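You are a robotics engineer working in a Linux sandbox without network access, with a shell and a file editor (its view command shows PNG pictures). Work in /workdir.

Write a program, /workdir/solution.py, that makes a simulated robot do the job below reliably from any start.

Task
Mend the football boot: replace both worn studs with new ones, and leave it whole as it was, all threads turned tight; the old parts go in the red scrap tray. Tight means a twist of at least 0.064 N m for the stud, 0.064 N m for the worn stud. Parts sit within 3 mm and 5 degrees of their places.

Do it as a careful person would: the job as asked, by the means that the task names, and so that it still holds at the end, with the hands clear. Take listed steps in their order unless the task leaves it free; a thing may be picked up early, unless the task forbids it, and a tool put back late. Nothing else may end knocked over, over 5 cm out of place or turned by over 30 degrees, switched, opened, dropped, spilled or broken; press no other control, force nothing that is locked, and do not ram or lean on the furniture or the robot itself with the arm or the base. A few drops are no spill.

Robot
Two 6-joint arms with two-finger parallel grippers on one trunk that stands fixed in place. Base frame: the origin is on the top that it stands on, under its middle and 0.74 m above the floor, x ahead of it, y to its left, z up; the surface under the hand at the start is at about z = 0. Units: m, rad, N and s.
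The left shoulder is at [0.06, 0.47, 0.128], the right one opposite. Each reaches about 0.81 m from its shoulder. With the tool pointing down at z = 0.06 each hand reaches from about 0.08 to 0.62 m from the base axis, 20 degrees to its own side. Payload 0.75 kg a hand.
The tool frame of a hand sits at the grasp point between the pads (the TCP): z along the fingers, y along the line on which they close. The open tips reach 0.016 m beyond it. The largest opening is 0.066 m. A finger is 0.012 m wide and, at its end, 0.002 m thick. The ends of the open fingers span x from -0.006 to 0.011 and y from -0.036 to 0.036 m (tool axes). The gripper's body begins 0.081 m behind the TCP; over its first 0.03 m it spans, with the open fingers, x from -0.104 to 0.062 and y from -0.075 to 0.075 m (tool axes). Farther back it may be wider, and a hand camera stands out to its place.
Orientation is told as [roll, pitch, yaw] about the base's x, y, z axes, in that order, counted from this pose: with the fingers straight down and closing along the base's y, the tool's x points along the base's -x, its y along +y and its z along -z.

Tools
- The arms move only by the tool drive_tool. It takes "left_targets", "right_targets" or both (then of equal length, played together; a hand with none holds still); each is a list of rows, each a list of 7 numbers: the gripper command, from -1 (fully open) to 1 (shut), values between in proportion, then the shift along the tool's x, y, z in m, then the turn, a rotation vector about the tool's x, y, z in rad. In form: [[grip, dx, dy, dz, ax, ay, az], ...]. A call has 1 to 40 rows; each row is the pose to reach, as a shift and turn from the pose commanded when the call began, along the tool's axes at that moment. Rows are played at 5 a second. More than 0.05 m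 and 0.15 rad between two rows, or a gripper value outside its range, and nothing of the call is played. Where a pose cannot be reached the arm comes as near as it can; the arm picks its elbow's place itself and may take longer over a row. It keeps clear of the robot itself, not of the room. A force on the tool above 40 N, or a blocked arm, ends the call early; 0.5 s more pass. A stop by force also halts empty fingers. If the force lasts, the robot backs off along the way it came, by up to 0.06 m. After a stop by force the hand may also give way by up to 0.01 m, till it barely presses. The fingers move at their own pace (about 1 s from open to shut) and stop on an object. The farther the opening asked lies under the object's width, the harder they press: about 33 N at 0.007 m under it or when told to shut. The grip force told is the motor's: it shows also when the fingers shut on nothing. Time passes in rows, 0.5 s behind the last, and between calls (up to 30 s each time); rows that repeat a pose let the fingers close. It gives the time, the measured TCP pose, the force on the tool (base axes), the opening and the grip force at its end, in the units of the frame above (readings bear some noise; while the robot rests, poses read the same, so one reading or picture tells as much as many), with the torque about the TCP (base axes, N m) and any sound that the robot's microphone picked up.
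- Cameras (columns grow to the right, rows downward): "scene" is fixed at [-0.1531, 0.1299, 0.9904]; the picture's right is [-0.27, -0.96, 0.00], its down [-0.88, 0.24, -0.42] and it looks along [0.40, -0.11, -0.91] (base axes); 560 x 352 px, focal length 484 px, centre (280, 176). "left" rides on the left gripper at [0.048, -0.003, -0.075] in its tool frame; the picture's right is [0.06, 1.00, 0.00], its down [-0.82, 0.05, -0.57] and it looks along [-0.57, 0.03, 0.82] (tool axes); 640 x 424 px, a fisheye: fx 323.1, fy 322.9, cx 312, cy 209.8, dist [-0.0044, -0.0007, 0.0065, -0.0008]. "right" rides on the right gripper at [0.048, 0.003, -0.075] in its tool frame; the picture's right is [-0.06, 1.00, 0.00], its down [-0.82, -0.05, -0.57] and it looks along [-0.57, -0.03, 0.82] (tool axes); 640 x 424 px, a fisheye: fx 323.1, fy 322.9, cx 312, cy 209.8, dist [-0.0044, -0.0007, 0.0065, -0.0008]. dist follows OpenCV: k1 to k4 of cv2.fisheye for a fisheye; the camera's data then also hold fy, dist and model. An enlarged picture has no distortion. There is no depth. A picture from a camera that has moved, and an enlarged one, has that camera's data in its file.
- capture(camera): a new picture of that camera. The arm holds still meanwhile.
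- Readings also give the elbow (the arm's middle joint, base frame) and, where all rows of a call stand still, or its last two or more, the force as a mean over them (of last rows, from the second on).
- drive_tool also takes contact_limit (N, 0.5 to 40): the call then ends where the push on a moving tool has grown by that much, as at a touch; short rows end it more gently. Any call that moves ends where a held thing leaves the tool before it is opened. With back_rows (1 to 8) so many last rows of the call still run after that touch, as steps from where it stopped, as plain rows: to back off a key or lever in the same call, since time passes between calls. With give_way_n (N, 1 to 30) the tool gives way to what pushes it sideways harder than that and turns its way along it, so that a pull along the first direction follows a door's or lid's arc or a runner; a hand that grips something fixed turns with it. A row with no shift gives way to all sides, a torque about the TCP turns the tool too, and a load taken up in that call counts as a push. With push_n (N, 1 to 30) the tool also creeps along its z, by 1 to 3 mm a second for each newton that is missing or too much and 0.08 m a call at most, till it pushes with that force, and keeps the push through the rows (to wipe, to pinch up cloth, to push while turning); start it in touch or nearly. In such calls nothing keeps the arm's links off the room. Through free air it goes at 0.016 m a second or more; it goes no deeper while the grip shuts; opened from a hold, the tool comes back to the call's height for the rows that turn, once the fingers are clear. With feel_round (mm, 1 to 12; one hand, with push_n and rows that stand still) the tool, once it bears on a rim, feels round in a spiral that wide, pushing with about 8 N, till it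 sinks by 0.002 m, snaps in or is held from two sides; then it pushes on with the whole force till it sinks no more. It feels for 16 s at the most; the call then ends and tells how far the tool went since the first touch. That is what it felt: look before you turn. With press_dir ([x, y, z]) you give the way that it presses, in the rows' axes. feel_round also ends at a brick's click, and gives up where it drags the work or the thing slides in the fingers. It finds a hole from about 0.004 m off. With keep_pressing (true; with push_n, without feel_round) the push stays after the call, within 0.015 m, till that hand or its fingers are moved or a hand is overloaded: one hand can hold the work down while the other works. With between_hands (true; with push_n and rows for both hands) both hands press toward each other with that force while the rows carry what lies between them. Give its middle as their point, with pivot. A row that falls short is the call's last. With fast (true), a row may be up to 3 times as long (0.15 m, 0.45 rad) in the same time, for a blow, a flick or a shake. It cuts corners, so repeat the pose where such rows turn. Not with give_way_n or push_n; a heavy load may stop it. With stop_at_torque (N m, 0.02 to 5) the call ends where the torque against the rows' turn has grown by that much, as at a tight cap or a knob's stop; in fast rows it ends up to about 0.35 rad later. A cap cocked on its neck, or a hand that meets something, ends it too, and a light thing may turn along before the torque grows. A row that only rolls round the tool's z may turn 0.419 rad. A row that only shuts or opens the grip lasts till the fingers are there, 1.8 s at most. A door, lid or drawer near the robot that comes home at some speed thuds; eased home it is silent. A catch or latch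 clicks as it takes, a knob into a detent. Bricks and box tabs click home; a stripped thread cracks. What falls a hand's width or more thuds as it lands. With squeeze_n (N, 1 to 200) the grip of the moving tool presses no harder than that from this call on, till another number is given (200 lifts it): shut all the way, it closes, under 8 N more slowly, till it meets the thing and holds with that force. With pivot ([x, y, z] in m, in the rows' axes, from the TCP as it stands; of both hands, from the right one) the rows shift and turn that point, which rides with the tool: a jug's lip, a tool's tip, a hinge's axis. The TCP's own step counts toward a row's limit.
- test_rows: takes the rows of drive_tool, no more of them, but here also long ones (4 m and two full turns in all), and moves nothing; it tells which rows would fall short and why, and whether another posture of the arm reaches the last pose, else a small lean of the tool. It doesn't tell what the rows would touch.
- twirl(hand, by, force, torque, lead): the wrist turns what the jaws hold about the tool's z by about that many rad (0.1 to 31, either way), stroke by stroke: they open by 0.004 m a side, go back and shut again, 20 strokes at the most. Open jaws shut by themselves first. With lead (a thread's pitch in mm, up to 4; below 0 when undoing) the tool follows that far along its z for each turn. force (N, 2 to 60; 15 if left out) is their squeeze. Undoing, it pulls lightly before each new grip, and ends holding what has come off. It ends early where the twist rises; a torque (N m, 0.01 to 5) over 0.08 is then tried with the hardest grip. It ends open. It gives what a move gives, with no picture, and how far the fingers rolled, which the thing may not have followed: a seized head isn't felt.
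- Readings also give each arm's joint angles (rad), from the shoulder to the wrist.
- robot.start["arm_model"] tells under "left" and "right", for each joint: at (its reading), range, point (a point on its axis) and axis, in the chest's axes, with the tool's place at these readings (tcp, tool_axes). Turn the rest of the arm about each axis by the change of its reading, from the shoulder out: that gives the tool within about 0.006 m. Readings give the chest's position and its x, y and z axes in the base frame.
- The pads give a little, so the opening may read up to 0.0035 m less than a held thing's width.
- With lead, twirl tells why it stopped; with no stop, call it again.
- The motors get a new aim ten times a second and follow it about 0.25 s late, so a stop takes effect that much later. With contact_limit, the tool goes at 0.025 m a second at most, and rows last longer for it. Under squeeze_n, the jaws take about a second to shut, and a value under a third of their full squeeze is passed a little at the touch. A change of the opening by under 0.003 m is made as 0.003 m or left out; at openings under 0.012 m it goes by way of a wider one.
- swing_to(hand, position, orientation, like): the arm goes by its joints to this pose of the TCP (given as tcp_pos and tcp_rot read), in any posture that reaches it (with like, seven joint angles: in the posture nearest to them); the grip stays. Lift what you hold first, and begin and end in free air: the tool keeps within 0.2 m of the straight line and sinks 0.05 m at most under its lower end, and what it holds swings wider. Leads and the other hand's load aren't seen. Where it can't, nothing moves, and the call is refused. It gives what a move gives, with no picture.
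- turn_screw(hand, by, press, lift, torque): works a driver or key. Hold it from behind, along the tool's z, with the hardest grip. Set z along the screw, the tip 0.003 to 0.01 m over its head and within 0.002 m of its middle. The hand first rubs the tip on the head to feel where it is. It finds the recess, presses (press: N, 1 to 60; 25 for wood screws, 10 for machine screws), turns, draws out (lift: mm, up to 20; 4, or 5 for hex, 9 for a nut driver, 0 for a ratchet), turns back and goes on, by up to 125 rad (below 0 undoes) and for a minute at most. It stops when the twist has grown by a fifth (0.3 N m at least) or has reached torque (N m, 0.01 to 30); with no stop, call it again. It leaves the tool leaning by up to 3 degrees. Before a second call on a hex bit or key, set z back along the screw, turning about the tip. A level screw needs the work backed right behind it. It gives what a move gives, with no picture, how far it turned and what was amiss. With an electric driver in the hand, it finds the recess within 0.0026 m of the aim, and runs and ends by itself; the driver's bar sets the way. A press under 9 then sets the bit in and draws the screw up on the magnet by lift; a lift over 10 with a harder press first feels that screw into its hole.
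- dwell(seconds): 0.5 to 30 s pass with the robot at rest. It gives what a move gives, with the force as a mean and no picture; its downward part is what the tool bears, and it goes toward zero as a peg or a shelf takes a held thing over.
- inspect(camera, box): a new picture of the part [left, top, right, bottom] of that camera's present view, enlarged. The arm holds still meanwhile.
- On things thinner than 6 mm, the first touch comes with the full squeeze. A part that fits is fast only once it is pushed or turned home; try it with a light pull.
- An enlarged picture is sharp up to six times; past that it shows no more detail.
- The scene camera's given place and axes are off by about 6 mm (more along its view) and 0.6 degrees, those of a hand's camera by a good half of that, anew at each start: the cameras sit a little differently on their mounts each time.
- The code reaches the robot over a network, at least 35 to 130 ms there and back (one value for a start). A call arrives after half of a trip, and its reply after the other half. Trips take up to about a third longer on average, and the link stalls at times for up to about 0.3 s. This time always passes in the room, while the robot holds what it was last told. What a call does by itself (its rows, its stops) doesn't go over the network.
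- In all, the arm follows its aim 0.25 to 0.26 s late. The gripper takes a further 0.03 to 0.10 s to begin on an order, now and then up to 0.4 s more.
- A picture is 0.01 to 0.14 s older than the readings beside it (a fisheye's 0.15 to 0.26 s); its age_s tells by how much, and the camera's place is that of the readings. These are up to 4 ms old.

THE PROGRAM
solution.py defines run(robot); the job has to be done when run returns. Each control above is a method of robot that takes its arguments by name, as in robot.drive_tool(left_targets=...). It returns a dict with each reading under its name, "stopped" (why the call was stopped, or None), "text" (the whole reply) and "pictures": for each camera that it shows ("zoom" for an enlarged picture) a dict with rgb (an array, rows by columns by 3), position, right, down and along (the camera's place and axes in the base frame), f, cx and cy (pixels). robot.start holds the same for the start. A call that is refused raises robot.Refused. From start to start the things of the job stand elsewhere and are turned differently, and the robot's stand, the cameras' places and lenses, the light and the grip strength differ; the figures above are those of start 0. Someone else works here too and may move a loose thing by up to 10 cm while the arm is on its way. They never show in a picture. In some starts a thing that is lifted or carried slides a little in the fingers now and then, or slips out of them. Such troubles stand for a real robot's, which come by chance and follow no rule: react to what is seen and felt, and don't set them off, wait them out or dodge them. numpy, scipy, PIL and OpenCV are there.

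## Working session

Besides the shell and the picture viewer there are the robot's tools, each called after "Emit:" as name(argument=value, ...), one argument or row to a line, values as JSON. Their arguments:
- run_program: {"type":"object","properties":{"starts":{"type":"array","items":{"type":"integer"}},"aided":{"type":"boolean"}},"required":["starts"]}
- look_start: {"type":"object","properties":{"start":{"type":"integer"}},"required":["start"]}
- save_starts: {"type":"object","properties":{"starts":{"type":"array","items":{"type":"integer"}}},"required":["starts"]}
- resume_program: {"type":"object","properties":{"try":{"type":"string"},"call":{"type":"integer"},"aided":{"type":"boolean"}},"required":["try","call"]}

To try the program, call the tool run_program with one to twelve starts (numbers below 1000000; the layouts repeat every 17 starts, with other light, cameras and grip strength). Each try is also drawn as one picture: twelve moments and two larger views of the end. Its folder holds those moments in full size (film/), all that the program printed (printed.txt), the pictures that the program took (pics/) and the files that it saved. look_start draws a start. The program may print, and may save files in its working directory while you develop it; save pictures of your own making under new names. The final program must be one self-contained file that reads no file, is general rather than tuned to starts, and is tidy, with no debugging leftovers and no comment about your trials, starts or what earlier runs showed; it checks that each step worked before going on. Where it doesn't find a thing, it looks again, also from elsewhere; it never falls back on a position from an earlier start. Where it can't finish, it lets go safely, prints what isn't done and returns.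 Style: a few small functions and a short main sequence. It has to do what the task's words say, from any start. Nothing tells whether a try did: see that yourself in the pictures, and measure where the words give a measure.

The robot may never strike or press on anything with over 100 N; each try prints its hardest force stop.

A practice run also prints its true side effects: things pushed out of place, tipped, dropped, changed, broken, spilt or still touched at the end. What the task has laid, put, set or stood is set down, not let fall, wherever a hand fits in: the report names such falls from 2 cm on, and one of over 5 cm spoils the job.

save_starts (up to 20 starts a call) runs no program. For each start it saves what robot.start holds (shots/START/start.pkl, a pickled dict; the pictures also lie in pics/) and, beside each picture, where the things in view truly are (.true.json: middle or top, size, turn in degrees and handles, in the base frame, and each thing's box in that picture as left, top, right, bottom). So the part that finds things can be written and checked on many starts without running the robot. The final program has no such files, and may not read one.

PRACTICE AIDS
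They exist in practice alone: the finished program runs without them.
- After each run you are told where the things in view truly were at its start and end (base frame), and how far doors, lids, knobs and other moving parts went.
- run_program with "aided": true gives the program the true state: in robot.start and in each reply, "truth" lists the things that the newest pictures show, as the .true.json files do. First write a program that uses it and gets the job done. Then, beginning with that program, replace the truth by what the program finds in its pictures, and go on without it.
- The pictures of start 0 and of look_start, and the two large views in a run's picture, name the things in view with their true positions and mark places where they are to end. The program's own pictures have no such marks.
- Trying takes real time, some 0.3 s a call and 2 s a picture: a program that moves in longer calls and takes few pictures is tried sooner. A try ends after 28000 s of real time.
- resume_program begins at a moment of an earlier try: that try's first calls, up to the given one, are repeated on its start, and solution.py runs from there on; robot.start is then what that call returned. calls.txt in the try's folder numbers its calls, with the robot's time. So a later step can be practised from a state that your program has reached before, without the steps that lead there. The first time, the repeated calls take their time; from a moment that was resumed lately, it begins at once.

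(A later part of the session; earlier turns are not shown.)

```bash
cd /workdir && cat src/c_hand.py
```

```text
# ---------------------------------------------------------------- a hand

class Hand:
    """One arm with its gripper and camera. Poses are its readings, levelled by what it has seen."""

    def __init__(self, robot, side):
        self.robot, self.side = robot, side
        model = robot.start["arm_model"][side]
        shoulder, elbow, wrist = np.array(model["point"])[[1, 3, 5]]
        self.shoulder = shoulder + robot.start["chest position"]
        self.link = (norm(elbow - shoulder) + norm(wrist - elbow)) / 2
        self.length = norm(model["tcp"] - wrist)
        self.home = pose(self.shoulder * Y + [0.3, 0, 0.29], np.pi * Y)
        self.grip, self.slant, self.rise, self.mount = -1, np.zeros(3), 0, np.zeros(3)
        self.lead = np.zeros(6)  # how far each joint's command is ahead of the joint
        self.held = None  # the frame, in the tool's, of the stud that is being carried
        self.take(robot.start)
        self.camera = View(robot.start["pictures"][side])
        self.camera.pose = inv(self.read) @ self.camera.pose

    def take(self, reply):
        """Notes a reply's readings; tells why the call was stopped, if it was."""
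        turn = Rotation.from_euler("xyz", reply[self.side + "_tcp_rot"]).as_rotvec()
        self.read = pose(reply[self.side + "_tcp_pos"], turn) @ pose(turn=np.pi * Y)
        self.opening = reply[self.side + "_opening"]
        return reply["stopped"] or ("out of reach" if "out of reach" in reply["text"] else "")

    @property
    def pose(self):
        return moved(self.read, self.rise * Z, self.slant)

    @property
    def eye(self):
        return origin(self.pose @ pose(-self.mount) @ self.camera.pose)

    # ------------------------------------------------------------ seeing

    def level(self, frame):
        """Corrects the readings by a seen frame that truly stands upright on the table."""
        slant = np.cross(frame[:3, 2], Z)
        frame = moved(frame, turn=slant, pivot=origin(self.pose))
        self.slant, self.rise = self.slant + slant, self.rise - frame[2, 3]
        return pose([*frame[:2, 3], 0], heading(frame) * Z)

    def view(self, point=None, width=0.036):
        """A picture of the hand's camera; enlarged to this width about a point, if one is given."""
        self.take(self.robot.dwell(seconds=0.5))
        if point is None:
            view = View(self.robot.capture(camera=self.side)["pictures"][self.side])
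        else:
            half = self.camera.focal[0] * width / 2 / norm(point - self.eye)
            size = np.array(self.camera.rgb.shape[1::-1])
            middle = self.camera.project(origin(inv(self.pose) @ pose(point)) + self.mount)
            middle = np.clip(middle, half, size - half)
            box = [int(edge) for edge in (*(middle - half), *(middle + half))]
            view = View(self.robot.inspect(camera=self.side, box=box)["pictures"]["zoom"])
        view.pose = self.pose @ pose(-self.mount) @ inv(self.read) @ view.pose
        return view

    def overlook(self, frame, distance):
        """A picture of a frame's origin from above, with its x axis across the picture."""
        middle = self.bearing(frame) / 2
        yaw = middle + wrap(heading(frame) + np.pi / 2 - middle, np.pi)
        self.go(self.reachable(pose(origin(frame), yaw * Z) @ pose(distance * Z, np.pi * Y), distance * Z))
        return self.view()

    def calibrate(self):
        """Finds how the camera sits on its mount, from the fingertips seen against the bare table."""
        self.open(0.066)
        for ahead, aside in ((0.3, 0.85), (0.34, 0.7), (0.27, 0.6), (0.36, 0.9)):
            self.go(pose([ahead, aside * self.shoulder[1], 0.25], np.pi * Y))
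            sightings = []
            for side in (1, -1):
                corners = placed(self.pose, grid([0.0082, -0.0019], [-side * self.opening / 2], [0.0155]))
                view = self.view(corners[0])
                sightings.append((view, corners, fingertip(view, side)))
            result = least_squares(lambda shift: np.ravel(
                [view.project(corners + self.pose[:3, :3] @ shift * 1e-3) - seen
                 for view, corners, seen in sightings]), np.zeros(3))
            if np.abs(result.fun).max() < 8:
                self.mount = self.mount + result.x * 1e-3
                return self.park()
        raise Trouble(f"the {self.side} camera can't make out its fingertips")

    def measure(self, guesses, top, reach):
        """A stud's frame, from guesses that may be this far off. Looks again, and wider, if need be."""
        middle = placed(guesses, top / 2 * Z).mean((0, 1))
        for wider in (0, 0.003, 0.006):
            view = self.view(middle, 0.031 + 2 * (reach + wider))
            stud = fit_stud(view, guesses, top, reach + wider, None if self.held is None else self)
            if stud is not None:
                return stud
        raise Trouble("the stud doesn't show clearly")

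    def measure_held(self):
        """Corrects the frame of the new stud between the fingers, where it may have slid or swung."""
        swings = np.arange(-0.4, 0.41, 0.05)[:, None] * Y
        stud = self.measure(self.pose @ moved(self.held, turn=swings, pivot=PADS), NEW, 0.004)
        self.held = inv(self.pose) @ stud

    # ------------------------------------------------------------ the arm's shape

    def bearing(self, frame):
        """The direction from the shoulder to a frame."""
        return np.arctan2(*(origin(frame) - self.shoulder)[1::-1])

    def swivel(self, goal):
        """How far the wrist is rolled from the middle of its range at a pose."""
        return wrap(heading(goal) - self.bearing(goal))

    def joints(self, read):
        """Where the elbow and the wrist are, counted from the shoulder, when this pose is read."""
        wrist = origin(read) - self.length * read[:3, 2] - self.shoulder
        upward = unit(Z - unit(wrist) * unit(wrist)[2])
        return wrist / 2 + upward * np.sqrt(max(self.link ** 2 - wrist @ wrist / 4, 1e-4)), wrist

    def jacobian(self, tip):
        """How each joint shifts a point of the tool and turns the tool. The wrist counts as a ball joint."""
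        elbow, wrist = self.joints(self.read)
        level = unit(np.cross(wrist, Z))
        axes = np.array([Z, level, level, level, np.cross(level, Z), Z])
        levers = origin(self.read @ pose(tip)) - self.shoulder - [0 * Z, 0 * Z, elbow, wrist, wrist, wrist]
        return np.c_[np.cross(axes, levers), axes].T

    def slack(self, goal):
        """The least margin at a pose: of the arm's reach, of the wrist's bend, and to the walls."""
        read = moved(goal, -self.rise * Z, -self.slant)
        elbow, wrist = self.joints(read)
        bend = np.arccos(unit(wrist - elbow) @ read[:3, 2])
        return min(1.97 * self.link - norm(wrist), norm(wrist[:2]) - 0.14,
                   0.15 * (0.87 - abs(bend - 1.25)), WALL_LEFT - (self.shoulder + elbow)[1],
                   WALL_AHEAD - placed(read, GRIPPER)[:, 0].max())

    def reachable(self, goal, tip=PADS):
        """The pose, leaning about a point of the tool as far as the arm needs."""
        axis = unit(np.cross(origin(goal) - self.shoulder, Z))
        for angle in sorted(np.arange(-60, 61) * 0.02, key=abs):
            leant = moved(goal, turn=angle * axis, pivot=origin(goal @ pose(tip)))
            if self.slack(leant) > 0:
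                return leant
        raise Trouble(f"the {self.side} hand can't reach that far")

    # ------------------------------------------------------------ moving

    def drive(self, rows, **options):
        """Plays rows of shifts and turns in the tool's axes; tells why it was stopped, if it was."""
        aim = self.read @ pose(rows[-1][:3], rows[-1][3:])
        rows = [[float(value) for value in (self.grip, *row)] for row in rows]
        stopped = self.take(self.robot.drive_tool(**{self.side + "_targets": rows}, **options))
        shortfall = solve(self.jacobian(0 * Z), gap_between(self.read, aim))
        self.lead = np.clip(self.lead + shortfall, -PLAY, PLAY) * (not stopped)
        return stopped

    def path(self, goal, step):
        """Rows for the straight way to a pose, rolling the way that the wrist's range allows."""
        start, shift = self.pose, origin(goal) - origin(self.pose)
        swing = unit(np.cross(start[:3, 2], goal[:3, 2])) * leaning(inv(start) @ goal)
        roll = turn_between(moved(start, turn=swing), goal) @ goal[:3, 2]
        allowed = self.swivel(start) + self.bearing(start) - self.swivel(goal) - self.bearing(goal)
        roll = allowed + wrap(roll - allowed)
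        count = int(max(norm(shift) / step, np.hypot(roll, norm(swing)) / 0.125)) + 1
        shares = np.arange(1, count + 1)[:, None] / count
        return moved(start, shares * shift, shares * swing) @ pose(turn=shares * roll * Z)

    def follow(self, path, **options):
        """Moves through these poses; tells why it was stopped, if it was."""
        rows = [[*(origin(row) - origin(self.pose)) @ self.read[:3, :3],
                 *turn_between(self.pose, row) @ self.pose[:3, :3]] for row in path]
        return self.drive(rows + rows[-1:], **options)

    def move(self, goal, step=0.035, **options):
        """Moves to a pose by steps no longer than this; tells why it was stopped, if it was."""
        path = self.path(self.reachable(goal), step)
        halfway = path[len(path) // 2]
        if len(path) > 22 or (len(path) > 3 and self.slack(halfway) < -0.004):
            return self.move(halfway, step, **options) or self.move(goal, step, **options)
        return self.follow(path, **options)

    def go(self, goal):
        """Goes to a pose over the top of everything."""
        path = [goal]
        if norm((origin(goal) - origin(self.pose))[:2]) > 0.03:
            path = [moved(end, (TRANSIT - end[2, 3]) * Z) for end in (self.pose, goal)
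                    if end[2, 3] < TRANSIT - 0.01] + path
        for waypoint in path:
            if self.move(waypoint):
                raise Trouble(f"the {self.side} hand was stopped on its way")

    def park(self):
        if norm(origin(self.home) - origin(self.pose)) > 0.03:
            self.go(self.home)

    def nudge(self, goal, tip=PADS):
        """One short move of a point of the tool, with as much more as the joints need to break free.
        The shoulder sticks most, so it stays still where a slight lean of the tool does as well."""
        jacobian, gap = self.jacobian(tip), gap_between(self.pose @ pose(tip), goal @ pose(tip))
        gap[2] *= abs(gap[2]) > 0.0012
        steps, lean = solve(jacobian, gap), solve(jacobian, np.r_[0, 0, 0, jacobian[3:, 1]])
        if abs(steps[1]) < 0.022 * abs(lean[1]):
            steps -= lean * steps[1] / lean[1]
        steps += 0.8 * np.abs(np.tanh(4 * steps / PLAY)) * (np.sign(steps) * PLAY - self.lead)
        shift, turn = np.split(jacobian @ steps, 2)
        return self.follow(self.path(moved(self.pose, shift, turn, origin(self.pose @ pose(tip))), 0.008))

    def settle(self, goal, tolerance=0.0006):
        """Creeps up on a pose till the pads, or the held stud, are this near to it sideways."""
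        tip = PADS if self.held is None else origin(self.held)
        goal = self.reachable(goal, tip)
        for spare in np.linspace(0, 0.0008, 17):
            gap = gap_between(self.pose @ pose(tip), goal @ pose(tip))
            if (norm(gap[:2]) < tolerance + spare and abs(gap[2]) < 0.0013 + tolerance / 3 + spare
                    and norm(gap[3:]) < 0.03 + 30 * spare):
                return
            if self.nudge(goal, tip):
                raise Trouble(f"the {self.side} hand met something")
        raise Trouble(f"the {self.side} hand doesn't come to rest where it should")

    def lower(self, goal):
        """Sinks the held stud the last few millimetres to a pose, without dragging what it meets."""
        for share in (1, 0.5, 0.3, 0.3):
            gap = origin(goal @ self.held) - origin(self.pose @ self.held)
            if gap[2] > -0.0013 or self.nudge(moved(self.pose, gap * [share, share, 1]), origin(self.held)):
                return

    def withdraw(self):
        self.nudge(moved(self.pose, 0.01 * Z))
        self.move(moved(self.pose, 0.02 * Z), step=0.008)

    def roll(self, angle, rate=0.4, **options):
        """Rolls about the tool's z; tells why it was stopped, if it was."""
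        count = int(abs(angle) / rate) + 1
        return self.drive([[0, 0, 0, 0, 0, angle * min(k / count, 1)] for k in range(1, count + 2)],
                          **options)

    # ------------------------------------------------------------ gripping

    def open(self, width=GAPE):
        self.grip, self.held = max(1 - width / 0.033, -1), None
        self.drive(np.zeros((2, 6)))

    def shut(self, force):
        self.grip = 1
        self.drive(np.zeros((2, 6)), squeeze_n=force)
        if self.opening < 0.0105:
            raise Trouble(f"the {self.side} hand didn't get hold of the stud")

    def pick(self, stud, tool):
        """Grips a stud with the tool at this pose in its frame and lifts it a little.
        Gives its frame in the tool's."""
        self.settle(stud @ tool)
        self.shut(20)
        held = inv(self.pose) @ stud
        if self.nudge(moved(self.pose, 0.01 * Z)):
            raise Trouble("the stud can't be lifted")
        return held

    def set_down(self, goal):
        """Lowers the held stud till it touches, which it should do at this pose, and lets go."""
        self.settle(moved(goal, 0.025 * Z), 0.003)
        for early in np.arange(6) * 0.003:
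            self.move(moved(goal, -0.015 * Z), step=0.003, contact_limit=5)
            if self.pose[2, 3] < goal[2, 3] + early:
                break
        self.open()
        self.withdraw()

    def back_off(self):
        """Gets clear of the work, keeping hold only of a stud that is being carried."""
        self.take(self.robot.dwell(seconds=0.5))
        if self.held is None or self.opening < 0.004:
            self.open()
        self.slant, self.rise = np.zeros(3), 0
        if self.pose[2, 3] < TRANSIT:
            self.withdraw()
```

```bash
cd /workdir && cat src/d_job.py
```

```text
# ---------------------------------------------------------------- the job

class Job:
    def __init__(self, robot):
        self.robot = robot
        self.left, self.right = self.hands = Hand(robot, "left"), Hand(robot, "right")
        self.boot = self.tray = None
        self.worn = []  # the sockets that have to be mended
        self.scrapped = []  # where the worn studs lie in the tray

    def park(self):
        self.left.park()
        self.right.park()

    # ------------------------------------------------------------ looking

    def search(self, finder, name):
        """Looks for a thing with the scene camera, then with the hands' from several places."""
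        self.park()
        found = finder(View(self.robot.capture(camera="scene")["pictures"]["scene"]))
        for ahead, aside in ((0.3, 0.45), (0.27, 0.1), (0.37, 0.6), (0.17, 0.3)):
            for hand in self.hands:
                if found is None:
                    hand.go(pose([ahead, aside * hand.shoulder[1], 0.3], np.pi * Y))
                    found = finder(hand.view())
                    hand.park()
        if found is None:
            raise Trouble(f"{name} can't be seen")
        return found

    def visit(self, hand, finder, name, frame=None):
        """Brings a hand's camera over a thing on the table. Gives its frame and the picture."""
        for _ in range(4):
            expected = self.search(finder, name) if frame is None else frame
            view = hand.overlook(expected, 0.19)
            frame = finder(view)
            if frame is not None and norm(origin(frame) - origin(expected)) < 0.035:
                return frame, view
        raise Trouble(f"the {hand.side} hand can't make out {name}")

    def survey_boot(self, hand):
        """Takes a hand's look at the whole sole, wherever the boot has got to.
        Tells what stands in each socket."""
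        (self.left if hand is self.right else self.right).park()
        for _ in range(3):
            view = hand.overlook(self.boot @ pose([0.03, 0, SOLE]), 0.14)
            for guess in (self.boot, find_boot(view)):
                if guess is not None:
                    boot, bosses = fit_boot(view, seek_boot(view, guess), 10)
                    if bosses >= 5:
                        self.boot = hand.level(boot)
                        return studs_on(view, boot)
            self.boot = self.search(find_boot, "the boot")
        raise Trouble(f"the {hand.side} hand can't make out the boot")

    def track_boot(self, hand, roughly=False):
        """Keeps the boot's frame true for a hand that is close above it."""
        view = hand.view()
        guess = seek_boot(view, self.boot) if roughly else self.boot
        boot, bosses = fit_boot(view, guess, 20 if roughly else 300)
        if bosses == 0:
            raise Trouble(f"the {hand.side} hand lost sight of the boot")
        self.boot = hand.level(boot)

    def measure_seat(self, hand, index, seat, top):
        """Corrects the seat of the stud at a socket. The picture tells best on which line of sight
        it lies: there it stands either on the socket's axis or, on its shank, beside it."""
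        guesses = pose(SOCKETS[index] + grid([0], [0], [0.0005, 0.0025, 0.0045]), heading(seat) * Z)
        stud = inv(self.boot) @ hand.measure(self.boot @ guesses, top, 0.0025)
        seen = origin(stud) - SOCKETS[index]
        sight = unit(origin(inv(self.boot) @ pose(hand.eye)) - origin(stud))
        to_axis = -(seen[:2] @ sight[:2]) / (sight[:2] @ sight[:2])
        to_top = (SHANK - seen[2]) / sight[2]
        inside, beside = (pose(origin(stud) + depth * sight, heading(stud) * Z) for depth in (to_axis, to_top))
        if astray(inside, index) or abs(to_top) + 0.0005 < abs(to_axis):
            if abs(to_top) > 0.003 or leaning(stud) > 0.15:
                raise Trouble("the stud stands askew")
            return beside
        return pose(SOCKETS[index] + raised(inside) * Z, heading(stud) * Z)

    def tray_gained(self):
        """Tells whether the tray holds more studs than it was known to."""
        self.tray, view = self.visit(self.left, find_tray, "the tray", self.tray)
        before, self.scrapped = self.scrapped, max(self.scrapped, studs_in(view, self.tray), key=len)
        return len(self.scrapped) > len(before)

    def find_fallen(self, hand, top):
        """The frame of a stud of this kind that has fallen on the table."""
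        others = []

        def finder(view):
            spots = [spot for spot in studs_fallen(view, top)
                     if self.face(hand, spot, [grasp(TILTS[1])], FACE / 2)[1] > -0.03
                     and all(norm(origin(spot) - other) > 0.03 for other in others)]
            return min(spots, key=lambda spot: norm(origin(spot) - origin(hand.pose)), default=None)

        for _ in range(3):
            spot = self.visit(hand, finder, "the fallen stud")[0]
            with suppress(Trouble):
                return hand.measure(spot @ RESTS, top, 0.006)
            others.append(origin(spot))
        raise Trouble("the fallen stud can't be found")

    def find_new(self):
        """The frame of a new stud: one on the block if there is any, else one that has fallen."""
        block, view = self.visit(self.right, find_block, "the block")
        for spot in studs_at(view, block):
            with suppress(Trouble):
                return self.right.measure(spot @ RESTS, NEW, 0.006)
        return self.find_fallen(self.right, NEW)

    # ------------------------------------------------------------ choosing poses

    def comfort(self, hand, goals, floor):
        """Rates tool poses by the least room that is left: to the boot, to the trunk, to the things
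        on the table, under the fingertips and in reach."""
        points = placed(goals, GRIPPER).reshape(-1, 3)
        along, across, up = placed(inv(self.boot), points).T
        beside = np.hypot(np.maximum(np.abs(along) - BOOT_SPINE, 0), across) - BOOT_RADIUS
        room = min(np.maximum(beside, up - SOLE - NEW).min(), norm(points[:, :2], axis=1).min() - 0.03,
                   up.min() - 0.035, 5 * (placed(goals, FINGERTIPS)[..., 2].min() - floor - 0.001),
                   0.02, *map(hand.slack, goals))
        swivel = max(abs(hand.swivel(goal)) for goal in goals)
        return room - 0.004 * swivel - (swivel > 2.8) - 0.01 * norm(goals[:, :2, 2], axis=1).max()

    def face(self, hand, stud, tools, step=FACE):
        """The spin of a stud's frame, in steps, that best suits these tool poses in it, and its rating."""
        floor = (stud @ pose(MIDDLE))[2, 3] - 0.008
        spins = pose(turn=grid([0], [0], np.arange(0, 2 * np.pi, step)))
        scores = [self.comfort(hand, stud @ spin @ tools, floor) for spin in spins]
        return spins[np.argmax(scores)], max(scores)

    # ------------------------------------------------------------ working at a socket

    def straddle(self, hand, index, top, tools):
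        """Brings the open fingers round the stud at a socket, as the first of these tool poses.
        Gives the stud's seat."""
        seat = mouth(index)
        hand.open()
        for gap in (0.04, 0.022):
            seat = seat @ self.face(hand, self.boot @ seat, tools)[0]
            hand.go(moved(self.boot @ seat @ tools[0], gap * Z))
            self.track_boot(hand, roughly=True)
            seat = self.measure_seat(hand, index, seat, top)
        for gap in (0.018, 0.003):
            hand.settle(moved(self.boot @ seat @ tools[0], gap * Z), 0.0015)
            self.track_boot(hand)
        return seat

    def begin_turning(self, index, top, turn):
        """Brings the hand that is best placed round a stud. Gives the hand and the stud's seat."""
        tools = [pose(turn=-share * turn * Z) @ grasp() for share in np.linspace(0, 1, 5)]

        def rating(hand):
            socket = self.boot @ mouth(index)
            return self.face(hand, socket, tools)[1] - 0.1 * norm(origin(socket) - hand.shoulder)

        hand = max(self.hands, key=rating)
        studs = self.survey_boot(hand)
        if rating(hand) < max(map(rating, self.hands)) - 0.005:
            hand = max(self.hands, key=rating)
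            studs = self.survey_boot(hand)
        if studs[index] != top:
            raise Trouble("the stud isn't in its socket")
        return hand, self.straddle(hand, index, top, tools)

    def stroke(self, hand, seat, turn, force, **options):
        """Turns a stud (clockwise if turn is above 0) and comes back for a new grip.
        Tells whether the twist stopped it."""
        start = self.boot @ seat @ moved(grasp(), 0.0005 * Z)
        hand.settle(start, 0.001)
        hand.shut(force)
        stopped = hand.roll(turn, **options)
        hand.open()
        hand.roll(turn_between(hand.pose, start) @ start[:3, 2])
        return "torque grew" in stopped

    def loosen(self, index):
        """Unscrews a worn stud till it stands free on its socket. It is seen to rise most of the way;
        the last turns are counted."""
        hand, seat = self.begin_turning(index, WORN, -STROKE)
        nearly, undone = SHANK - 0.0012, 0
        for _ in range(24):
            undone = raised(seat) if raised(seat) < nearly else max(undone, nearly)
            if undone > SHANK + PITCH / 2 or astray(seat, index):
                return hand.withdraw()
            for _ in range(3 if undone < nearly - 0.0005 else 1):
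                self.stroke(hand, seat, -STROKE, 25 if undone < PITCH else 12)
                seat = moved(seat, min(PITCH / 3, SHANK - raised(seat)) * Z)
                undone += PITCH / 3
            self.track_boot(hand)
            seat = self.measure_seat(hand, index, seat, WORN)
        raise Trouble("the worn stud doesn't come undone")

    def tighten(self, index):
        """Screws in the new stud that stands on a socket, till a firm twist turns it no further."""
        hand, seat = self.begin_turning(index, NEW, STROKE)
        stopped = False
        for _ in range(14):
            if astray(seat, index):
                hand.withdraw()
                self.unseat(self.right, index, NEW)
                raise Trouble("the new stud has missed its socket")
            before, snug = seat, stopped and raised(seat) < 0.0012
            if snug:
                stopped = self.stroke(hand, seat, STROKE, 25, rate=0.07, stop_at_torque=0.13)
            for _ in range(0 if snug else 3):
                stopped = self.stroke(hand, seat, STROKE, 12, stop_at_torque=0.08)
                seat = moved(seat, -min(PITCH / 3, raised(seat)) * Z)
                if stopped:
                    break
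            self.track_boot(hand)
            seat = self.measure_seat(hand, index, seat, NEW)
            if snug and stopped and abs(wrap(heading(seat) - heading(before), FACE)) < 0.1:
                return hand.withdraw()
        raise Trouble("the new stud doesn't come tight")

    # ------------------------------------------------------------ carrying studs

    def unseat(self, hand, index, top):
        """Takes a loose stud off a socket, making sure that the boot doesn't come along."""
        self.survey_boot(hand)
        tool = max(map(grasp, TILTS), key=lambda tool: self.face(hand, self.boot @ mouth(index), [tool])[1])
        seat = self.straddle(hand, index, top, [tool])
        held, rise = hand.pick(self.boot @ seat, tool), hand.rise
        self.track_boot(hand)
        if hand.rise < rise - 0.003:
            raise Trouble("the stud still hangs in its thread")
        hand.held = held

    def pick_up(self, hand, stud, top, socket=None):
        """Picks up a loose stud; if a socket is given and the stud allows, with a grip that suits it."""
        upright, lying, choices = leaning(stud) < 0.3, leaning(stud) > 1.2, []
        for tool in map(grasp, SIDEWAYS if lying else TILTS):
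            spin, here = self.face(hand, stud, [tool, tool @ pose(-0.05 * Z)], FACE if upright else FACE / 12)
            there = here if lying or socket is None else self.face(hand, socket, [tool], FACE / 2)[1]
            choices.append((min(here, there) + 0.1 * (here + there), here, stud @ spin, tool))
        _, here, stud, tool = max(choices, key=lambda choice: choice[0])
        if here < -0.04:
            raise Trouble("the hand has no room to get at the stud")
        hand.open()
        hand.go(stud @ tool @ pose(-0.06 * Z))
        for gap, reach in ((0.045, 0.009), (0.022, 0.004), (0.004, 0.003)):
            hand.settle(stud @ tool @ pose(-gap * Z), gap / 20 + 0.001)
            seen = hand.measure(stud @ pose(turn=grid([-0.07, 0, 0.07], [-0.07, 0, 0.07], [0])), top, reach)
            stud = seen if upright else seen @ pose(turn=heading(inv(seen) @ stud) * Z)
        hand.held = hand.pick(stud, tool)

    def put_down(self, hand, spot, lean, is_surface=None):
        """Sets the held stud down, leaning no more than this, on a spot that has the right colour."""
        tools = [tipped(angle) @ inv(hand.held) for angle in np.linspace(-lean, lean, 11)]
        choices = [(*self.face(hand, spot, [tool, moved(tool, 0.1 * Z)], FACE / 2), tool) for tool in tools]
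        spin, _, tool = max(choices, key=lambda choice: choice[1])
        hand.go(moved(spot @ spin @ tool, 0.035 * Z))
        if is_surface and is_surface(hand.view().colours(placed(spot, circle(0.015, 0, 24)[0]))).mean() < 0.2:
            raise Trouble("the place for the stud has moved")
        hand.set_down(spot @ spin @ tool)

    def discard(self):
        """Sets the stud in the left hand down on a free part of the tray's floor."""
        self.tray = self.visit(self.left, find_tray, "the tray", self.tray)[0]
        spots = self.tray @ pose(grid([-0.018, 0.018], [0], [TRAY_FLOOR]))
        spot = max(spots, key=lambda spot: sum(norm(origin(spot) - other) for other in self.scrapped))
        self.put_down(self.left, spot, 1.75, is_red)

    def fetch(self, index):
        """Gets a new stud into the right hand, held so that it can be set on this socket.
        One that is held from the side is first stood up on the block."""
        hand = self.right
        for _ in range(3):
            if hand.held is None:
                self.pick_up(hand, self.find_new(), NEW, self.boot @ mouth(index))
            if np.pi - leaning(hand.held) < 1:
                return
            block = self.visit(hand, find_block, "the block")[0]
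            self.put_down(hand, block @ pose(BLOCK_SIZE[2] * Z), 0.78, is_brown)
        raise Trouble("the new stud doesn't stay standing")

    def insert(self, index):
        """Sets the held stud on the mouth of a socket, where the thread catches it, and lets go."""
        hand = self.right
        if self.survey_boot(hand)[index] is not None:
            raise Trouble("the socket isn't empty")
        hand.measure_held()
        seat = mouth(index) @ self.face(hand, self.boot @ mouth(index), [inv(hand.held)], FACE / 2)[0]

        def above(gap):
            return moved(self.boot @ seat @ inv(hand.held), gap * Z)

        hand.go(above(0.035))
        self.track_boot(hand, roughly=True)
        hand.measure_held()
        hand.settle(above(0.014), 0.002)
        self.track_boot(hand)
        for _ in range(5):
            hand.settle(above(0.006), 0.001)
            self.track_boot(hand)
            hand.measure_held()
            hand.settle(above(0.004))
            hand.lower(above(-0.001))
            self.track_boot(hand)
            hand.measure_held()
            miss = origin(inv(self.boot @ seat) @ hand.pose @ hand.held)
            if norm(miss[:2]) < 0.0009 and miss[2] < 0.001:
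                hand.open(0.032)
                return hand.withdraw()
            hand.nudge(moved(hand.pose, 0.008 * Z))
        raise Trouble("the new stud doesn't find its socket")

    # ------------------------------------------------------------ the steps

    def prepare(self):
        """Calibrates the hands' cameras, finds the boot and tells its worn studs by their colour."""
        for hand in self.hands:
            hand.calibrate()
        self.boot = self.search(find_boot, "the boot")
        for hand in self.hands:
            worn = [index for index, stud in enumerate(self.survey_boot(hand)) if stud == WORN]
            if len(worn) == 2:
                self.worn = worn
                return
        raise Trouble("the two worn studs can't be told from the others")

    def remove(self, index):
        """Gets the worn stud of a socket into the tray, from wherever it is by now."""
        if self.left.held is None:
            if self.survey_boot(self.left)[index] == WORN:
                self.loosen(index)
                self.tray = self.search(find_tray, "the tray")
                self.unseat(self.left, index, WORN)
            elif self.tray_gained():
                return
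            else:
                self.pick_up(self.left, self.find_fallen(self.left, WORN), WORN)
        self.discard()
        if not self.tray_gained():
            raise Trouble("the worn stud isn't in the tray")

    def renew(self, index):
        """Gets a new stud into an empty socket, and turns it tight."""
        if self.right.held is not None or self.survey_boot(self.right)[index] is None:
            self.fetch(index)
            self.insert(index)
        self.tighten(index)

    def check(self):
        """Takes a last look at the sole."""
        if self.survey_boot(self.right) != [NEW] * len(SOCKETS):
            raise Trouble("not every socket holds a good stud")

    def attempt(self, aim, step, *arguments):
        """Does a step; where it goes wrong, backs off and begins it again. If that doesn't help,
        puts down what the hands hold and tells what isn't done."""
        troubles = (Trouble, self.robot.Refused)
        for _ in range(5):
            try:
                return step(*arguments)
            except troubles as trouble:
                reason = str(trouble)
            for hand in self.hands:
                with suppress(*troubles):
                    hand.back_off()
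        print(f"Not done: {aim} ({reason})")
        for hand in self.hands:
            if hand.held is not None:
                with suppress(*troubles):
                    self.put_down(hand, pose(origin(hand.home) * [1, 0.9, 0]), 1.75)


def run(robot):
    job = Job(robot)
    job.attempt("the whole job", job.prepare)
    for index in job.worn:
        job.attempt("putting a worn stud in the tray", job.remove, index)
        job.attempt("screwing a new stud in tight", job.renew, index)
    if job.worn:
        job.attempt("leaving the boot whole", job.check)
    job.attempt("taking the hands clear", job.park)
```

```bash
cd /workdir && cat src/z_dbg.py && cat dev/x5.py && cat dev/keep.py && ls dev runs | head -120
```

```text
# ======== development hooks (not part of the final program)
import pickle, time, traceback
np.set_printoptions(precision=1, suppress=True, linewidth=200)
DBG = dict(t=0, truth=None, keep=[], calls=0, quiet=0, best=0, job=None)
def _mm(x): return np.round(np.asarray(x) * 1e3, 1)
def _fr(T): return 'None' if T is None else f"{_mm(T[:3,3])} ax{np.degrees(T[:2,2]).round(1)} yaw{np.degrees(heading(T)):.1f}"
LOG = []
def _log(*a):
    LOG.append(' '.join(map(str, (f"[{DBG['t']:.0f} #{DBG['calls']}]", *a))).replace('array', '')); open('log.txt', 'a').write(LOG[-1] + '\n')
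class _Robot:
    def __init__(s, r): s.r = r; s.start = r.start; s.Refused = r.Refused
    def __getattr__(s, name):
        def call(**kw):
            try: out = getattr(s.r, name)(**kw)
            except s.r.Refused as e: _log('?? REFUSED', name, str(e)[:300]); raise
            DBG['calls'] += 1; DBG['t'] = out.get('t', DBG['t'])
            if 'left_force' in out: DBG['last'] = out
            if out.get('truth'): DBG['truth'] = out['truth']
            if out.get('pictures'): DBG['pic'] = DBG['calls']
            extra = [l for l in out['text'].split('\n') if any(k in l for k in ('sound', 'hear', 'reach', 'short', 'left the', 'clear of', 'leant', 'pressed'))]
            if out.get('stopped') or extra: _log('   !!', name, str(out.get('stopped'))[:90], extra)
            return out
        return call
def _wrap(owner, name, show, before=None):
    f = owner[name] if isinstance(owner, dict) else getattr(owner, name)
    def g(*a, **k):
        pre = before(*a, **k) if before else None
        r = f(*a, **k); show(r, pre, *a, **k); return r
    if isinstance(owner, dict): owner[name] = g
    else: setattr(owner, name, g)
def _truth(near=None, names=('stud', 'worn stud'), r=0.035):
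    return [(t['name'][0], _mm(t['centre']), t['yaw'], t['tilt']) for t in DBG['truth'] or [] if t['name'] in names and 'centre' in t and (near is None or norm(np.array(t['centre'])[:2] - near[:2]) < r)]
def _keep(tag, view, **kw):
    DBG['keep'].append(dict(tag=tag, pic=DBG['pic'], pose=view.pose, focal=view.focal, centre=view.centre, dist=view.dist, **kw))
def _F(h): return DBG['last'].get(h.side + '_force')
def _tw(h): return np.dot(DBG['last'][h.side + '_ft_torque'], h.read[:3, 2])
G = globals()
_wrap(G, 'refine', lambda r, pre, *a: DBG.update(best=max(DBG['best'], r[2].mean()) if len(a[4]) == 4 else DBG['best'], n=r[2].sum()))
_wrap(G, 'fit_boot', lambda r, pre, v, b, f: (_keep('boot', v, guess=b, firm=f, out=r[0]), DBG.update(bosses=r[1])))
_wrap(G, 'fit_stud', lambda r, pre, v, g, top, reach, hand=None: (DBG.update(fit=r), _keep('stud', v, guesses=g, reach=reach, top=top, hand=hand and hand.pose, out=r, q=DBG['best']), r is None and _log('?  stud fit failed, share %.2f reach %.4f n%d' % (DBG['best'], reach, len(g)))), lambda *a: DBG.update(best=0))
for _n in ('find_boot', 'find_tray', 'find_block'): _wrap(G, _n, lambda r, pre, v, n=_n: (_keep(n, v, out=r), (n != 'find_boot' or r is None) and _log('  ', n, _fr(r))))
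_wrap(G, 'studs_at', lambda r, pre, v, b: (_keep('spares', v, block=b), _log('   spares', [_mm(s[:2, 3]) for s in r])))
_wrap(G, 'studs_fallen', lambda r, pre, v, top: (_keep('fallen', v, top=top), _log('   fallen', [_mm(s[:2, 3]) for s in r], [t for t in _truth() if t[1][2] < 30])))
_wrap(G, 'studs_in', lambda r, pre, v, b: (_keep('scrap', v, tray=b, n=len(r)), _log('   in tray', [_mm(s[:2]) for s in r])))
_wrap(G, 'studs_on', lambda r, pre, v, b: (_keep('sockets', v, boot=b, out=r), _log('   sockets', ''.join({WORN: 'w', NEW: 'n', None: '.'}[s] for s in r))))
for _n in ('is_red', 'is_brown'): _wrap(G, _n, lambda r, pre, c, n=_n: r.shape == (24,) and _log('  ', n, 'share %.2f' % r.mean()))
_wrap(Hand, 'lower', lambda r, pre, h, goal: _log(f"   lower {DBG['calls']-pre} its err {_mm(origin(goal@h.held)-origin(h.pose@h.held))} F{_F(h)}"), lambda *a: DBG['calls'])
_wrap(Job, '__init__', lambda r, pre, s, robot: DBG.update(job=s))
_wrap(Hand, 'calibrate', lambda r, pre, h: _log(h.side, 'mount', _mm(h.mount)))
_wrap(Hand, 'level', lambda r, pre, h, fr: _log(f"   level {h.side[0]} n{DBG['n']} b{DBG['bosses']} slant{np.degrees(h.slant[:2])} rise{_mm(h.rise)} -> {_mm(r[:2,3])} {np.degrees(heading(r)):.1f} | tool in it {_fr(inv(r) @ h.pose)}"))
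_wrap(Job, 'measure_seat', lambda r, pre, j, h, i, seat, top: _log(f"   seated h{_mm(raised(r))} off{_mm((origin(r)-SOCKETS[i])[:2])} spin{np.degrees(heading(r)):.1f} q{DBG['best']:.2f} raw {_fr(inv(j.boot @ r) @ DBG['fit'])}", _truth(origin(j.boot @ r), r=0.028)))
_wrap(Hand, 'measure', lambda r, pre, h, g, top, reach: len(g) in (9, 61) and _log(f"   loose {_fr(r)} lean{np.degrees(leaning(r)):.0f} q{DBG['best']:.2f} moved{_mm(origin(r@pose(MIDDLE))-origin(g[len(g)//2]@pose(MIDDLE)))}", _truth(origin(r), r=0.028)))
_wrap(Hand, 'measure_held', lambda r, pre, h: _log(f"   held {_fr(h.held)} op{_mm(h.opening)} q{DBG['best']:.2f} in boot {_fr(inv(DBG['job'].boot) @ h.pose @ h.held)}", _truth(origin(h.pose), r=0.028)))
_wrap(Hand, 'settle', lambda r, pre, h, goal, *a: DBG['quiet'] or _log(f"   settle {DBG['calls']-pre} its err {_mm(origin(goal@pose(PADS))-origin(h.pose@pose(PADS)))} {np.degrees(turn_between(h.pose,goal))} F{_F(h)} slack{_mm(h.slack(goal))} tilt{np.degrees(np.pi-leaning(goal)):.0f}"), lambda *a: DBG['calls'])
_wrap(Hand, 'shut', lambda r, pre, h, f: DBG.update(op=h.opening, F=_F(h), tw0=_tw(h)) or DBG['quiet'] or _log('   shut', _mm(h.opening), DBG['F']))
_wrap(Hand, 'pick', lambda r, pre, h, stud, tool: _log('   picked, lifted', _mm(origin(h.pose @ r) - origin(stud)), 'op', _mm(h.opening)))
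_wrap(Hand, 'withdraw', lambda r, pre, h: _log('   withdrew', _mm(origin(h.pose) - pre)), lambda h: origin(h.pose).copy())
_wrap(Hand, 'roll', lambda r, pre, h, *a, **k: h.grip == 1 and DBG.update(tw=_tw(h), op2=h.opening, F2=_F(h)))
def _stroke(r, pre, j, h, seat, turn, force, **k):
    DBG['quiet'] = 0; _log(f"   stroke {DBG['calls']-pre} calls f{force} op{_mm(DBG['op'])}/{_mm(DBG['op2'])} twist {DBG['tw0']:.2f}/{DBG['tw']:.2f} F{DBG['F']}/{DBG['F2']} end err {_mm(origin(j.boot@seat@grasp())-origin(h.pose))}", 'STOP' * r)
_wrap(Job, 'stroke', _stroke, lambda *a, **k: DBG.update(quiet=1) or DBG['calls'])
_wrap(Hand, 'set_down', lambda r, pre, h, goal: _log('   set down', _fr(goal)))
_wrap(Hand, 'open', lambda r, pre, h, *a: pre and _log('   released at', pre), lambda h, *a: h.held is not None and f"{_fr(h.pose)} F{_F(h)} stud lean {np.degrees(leaning(h.pose @ h.held)):.0f}")
_ALL = ('football boot', 'stud block', 'worn stud', 'red scrap tray', 'stud')
def _state(): return ' '.join(f"{n}{c.astype(int)}{y:.0f}/{t}" for n, c, y, t in _truth(names=_ALL))
_tinit = Trouble.__init__
def _ti(s, *a): _tinit(s, *a); DBG['quiet'] = 0; _log('?? TROUBLE', a, _state())
Trouble.__init__ = _ti
for _n in ('loosen', 'unseat', 'discard', 'fetch', 'insert', 'tighten'):
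    _wrap(Job, _n, lambda r, pre, *a, n=_n, **k: _log('== done', n, _state()), lambda *a, n=_n, **k: _log('== begin', n))
_run = run
def run(robot):
    t0 = time.time()
    try: _run(_Robot(robot))
    except Exception: _log(traceback.format_exc()); print(traceback.format_exc()[-250:])
    finally:
        pickle.dump(DBG['keep'], open('keep.pkl', 'wb')); print('real %.0f s' % (time.time() - t0), *[l[:90] for l in LOG if '??' in l][:4], sep='\n')
def _drop(job, h, spot):
    h.go(pose([spot[0] - 0.05, spot[1], 0.1], np.pi * Y))
    step = 0.03 * X @ h.read[:3, :3]
    h.grip, h.held = 0.2, None
    h.take(job.robot.drive_tool(**{h.side + '_targets': [[1 if i < 2 else 0.2, *map(float, step * i), 0, 0, 0] for i in (1, 2, 3)]}))
    h.open(); h.withdraw()
def _run(robot):
    job = Job(robot); h = job.right
    job.attempt('prepare', job.prepare)
    block = job.search(find_block, 'block')
    spots = [s for s in ((0.39, -0.33), (0.25, -0.38), (0.33, -0.43), (0.42, -0.22), (0.24, -0.22), (0.36, -0.15)) if norm(origin(block)[:2] - s) > 0.1 and norm(origin(job.boot)[:2] - s) > 0.19]
    for k in range(4):
        job.attempt('fetch', job.fetch, 1)
        if h.held is None: break
        job.survey_boot(h); h.measure_held(); print('fetched', k, _fr(h.held))
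        if k < 3: _drop(job, h, spots[k % len(spots)])
    job.park()
import sys,pickle,json,glob,re
from PIL import Image
exec(''.join(open('/workdir/src/'+f).read() for f in sorted(__import__('os').listdir('/workdir/src')) if re.match('[a-y]_.*py',f)))
np.set_printoptions(precision=1,suppress=True,linewidth=170)
def keeps(run,tags=None):
    """yields (record, View, path) for the kept pictures of a run"""
    import os
    d=f'/workdir/runs/{run}'; ks=pickle.load(open(d+'/keep.pkl','rb'))
    pics=sorted(p for p in glob.glob(d+'/pics/*.png') if not os.path.basename(p).startswith('000'))
    pics.sort(key=lambda p:int(os.path.basename(p).split('_')[0]))
    calls=[l.split() for l in open(d+'/calls.txt')]
    shots=[int(c[0]) for c in calls if c[3] in('capture','inspect')]
    assert len(shots)==len(pics),(len(shots),len(pics))
    for k in ks:
        if tags and k['tag'] not in tags: continue
        if k['pic'] not in shots: continue
        p=pics[shots.index(k['pic'])]
        v=View.__new__(View); v.rgb=np.float32(Image.open(p).convert('RGB')); v.pose,v.focal,v.centre,v.dist=k['pose'],k['focal'],k['centre'],k['dist']
        yield k,v,p
dev:
V.pkl
e1.py
e10.py
e11.py
e2.py
e3.py
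e4.py
e5.py
e6.py
e7.py
e8.py
e9.py
keep.py
kin.py
lay.py
lib0.py
lib1.py
m0.png
m1.png
mk.sh
model.py
mont.py
pl.py
plan.py
reach.py
sa.py
sb.py
sid.py
src_018
t.png
t1.py
t2.png
t2.py
t3.py
t4.py
t5.py
t6.py
tc.py
tf.py
tf2.py
tg.py
tile.py
to.py
ts.py
tsy.py
v0.py
v1.py
v2.py
x1.py
x2.py
x3.py
x4.py
x5.py

runs:
002_start0
003_start0
004_start2
004_start5
004_start6
005_start0
006_start0
007_start0
008_start0
009_start0
010_start0
011_start0
012_start0
013_start0
014_start0
015_start0
016_start0
016_start1
016_start16
016_start2
016_start3
016_start9
017_start0
017_start1
017_start11
017_start16
017_start2
017_start4
017_start5
017_start6
017_start7
017_start8
018_start0
018_start1
018_start10
018_start12
018_start14
018_start16
018_start2
018_start4
018_start5
018_start7
019_start0
019_start16
019_start5
020_start0
020_start1
020_start16
020_start2
020_start4
020_start5
021_start0
021_start1
021_start16
021_start5
022_start11
022_start16
022_start2
022_start5
022_start6
022_start7
```

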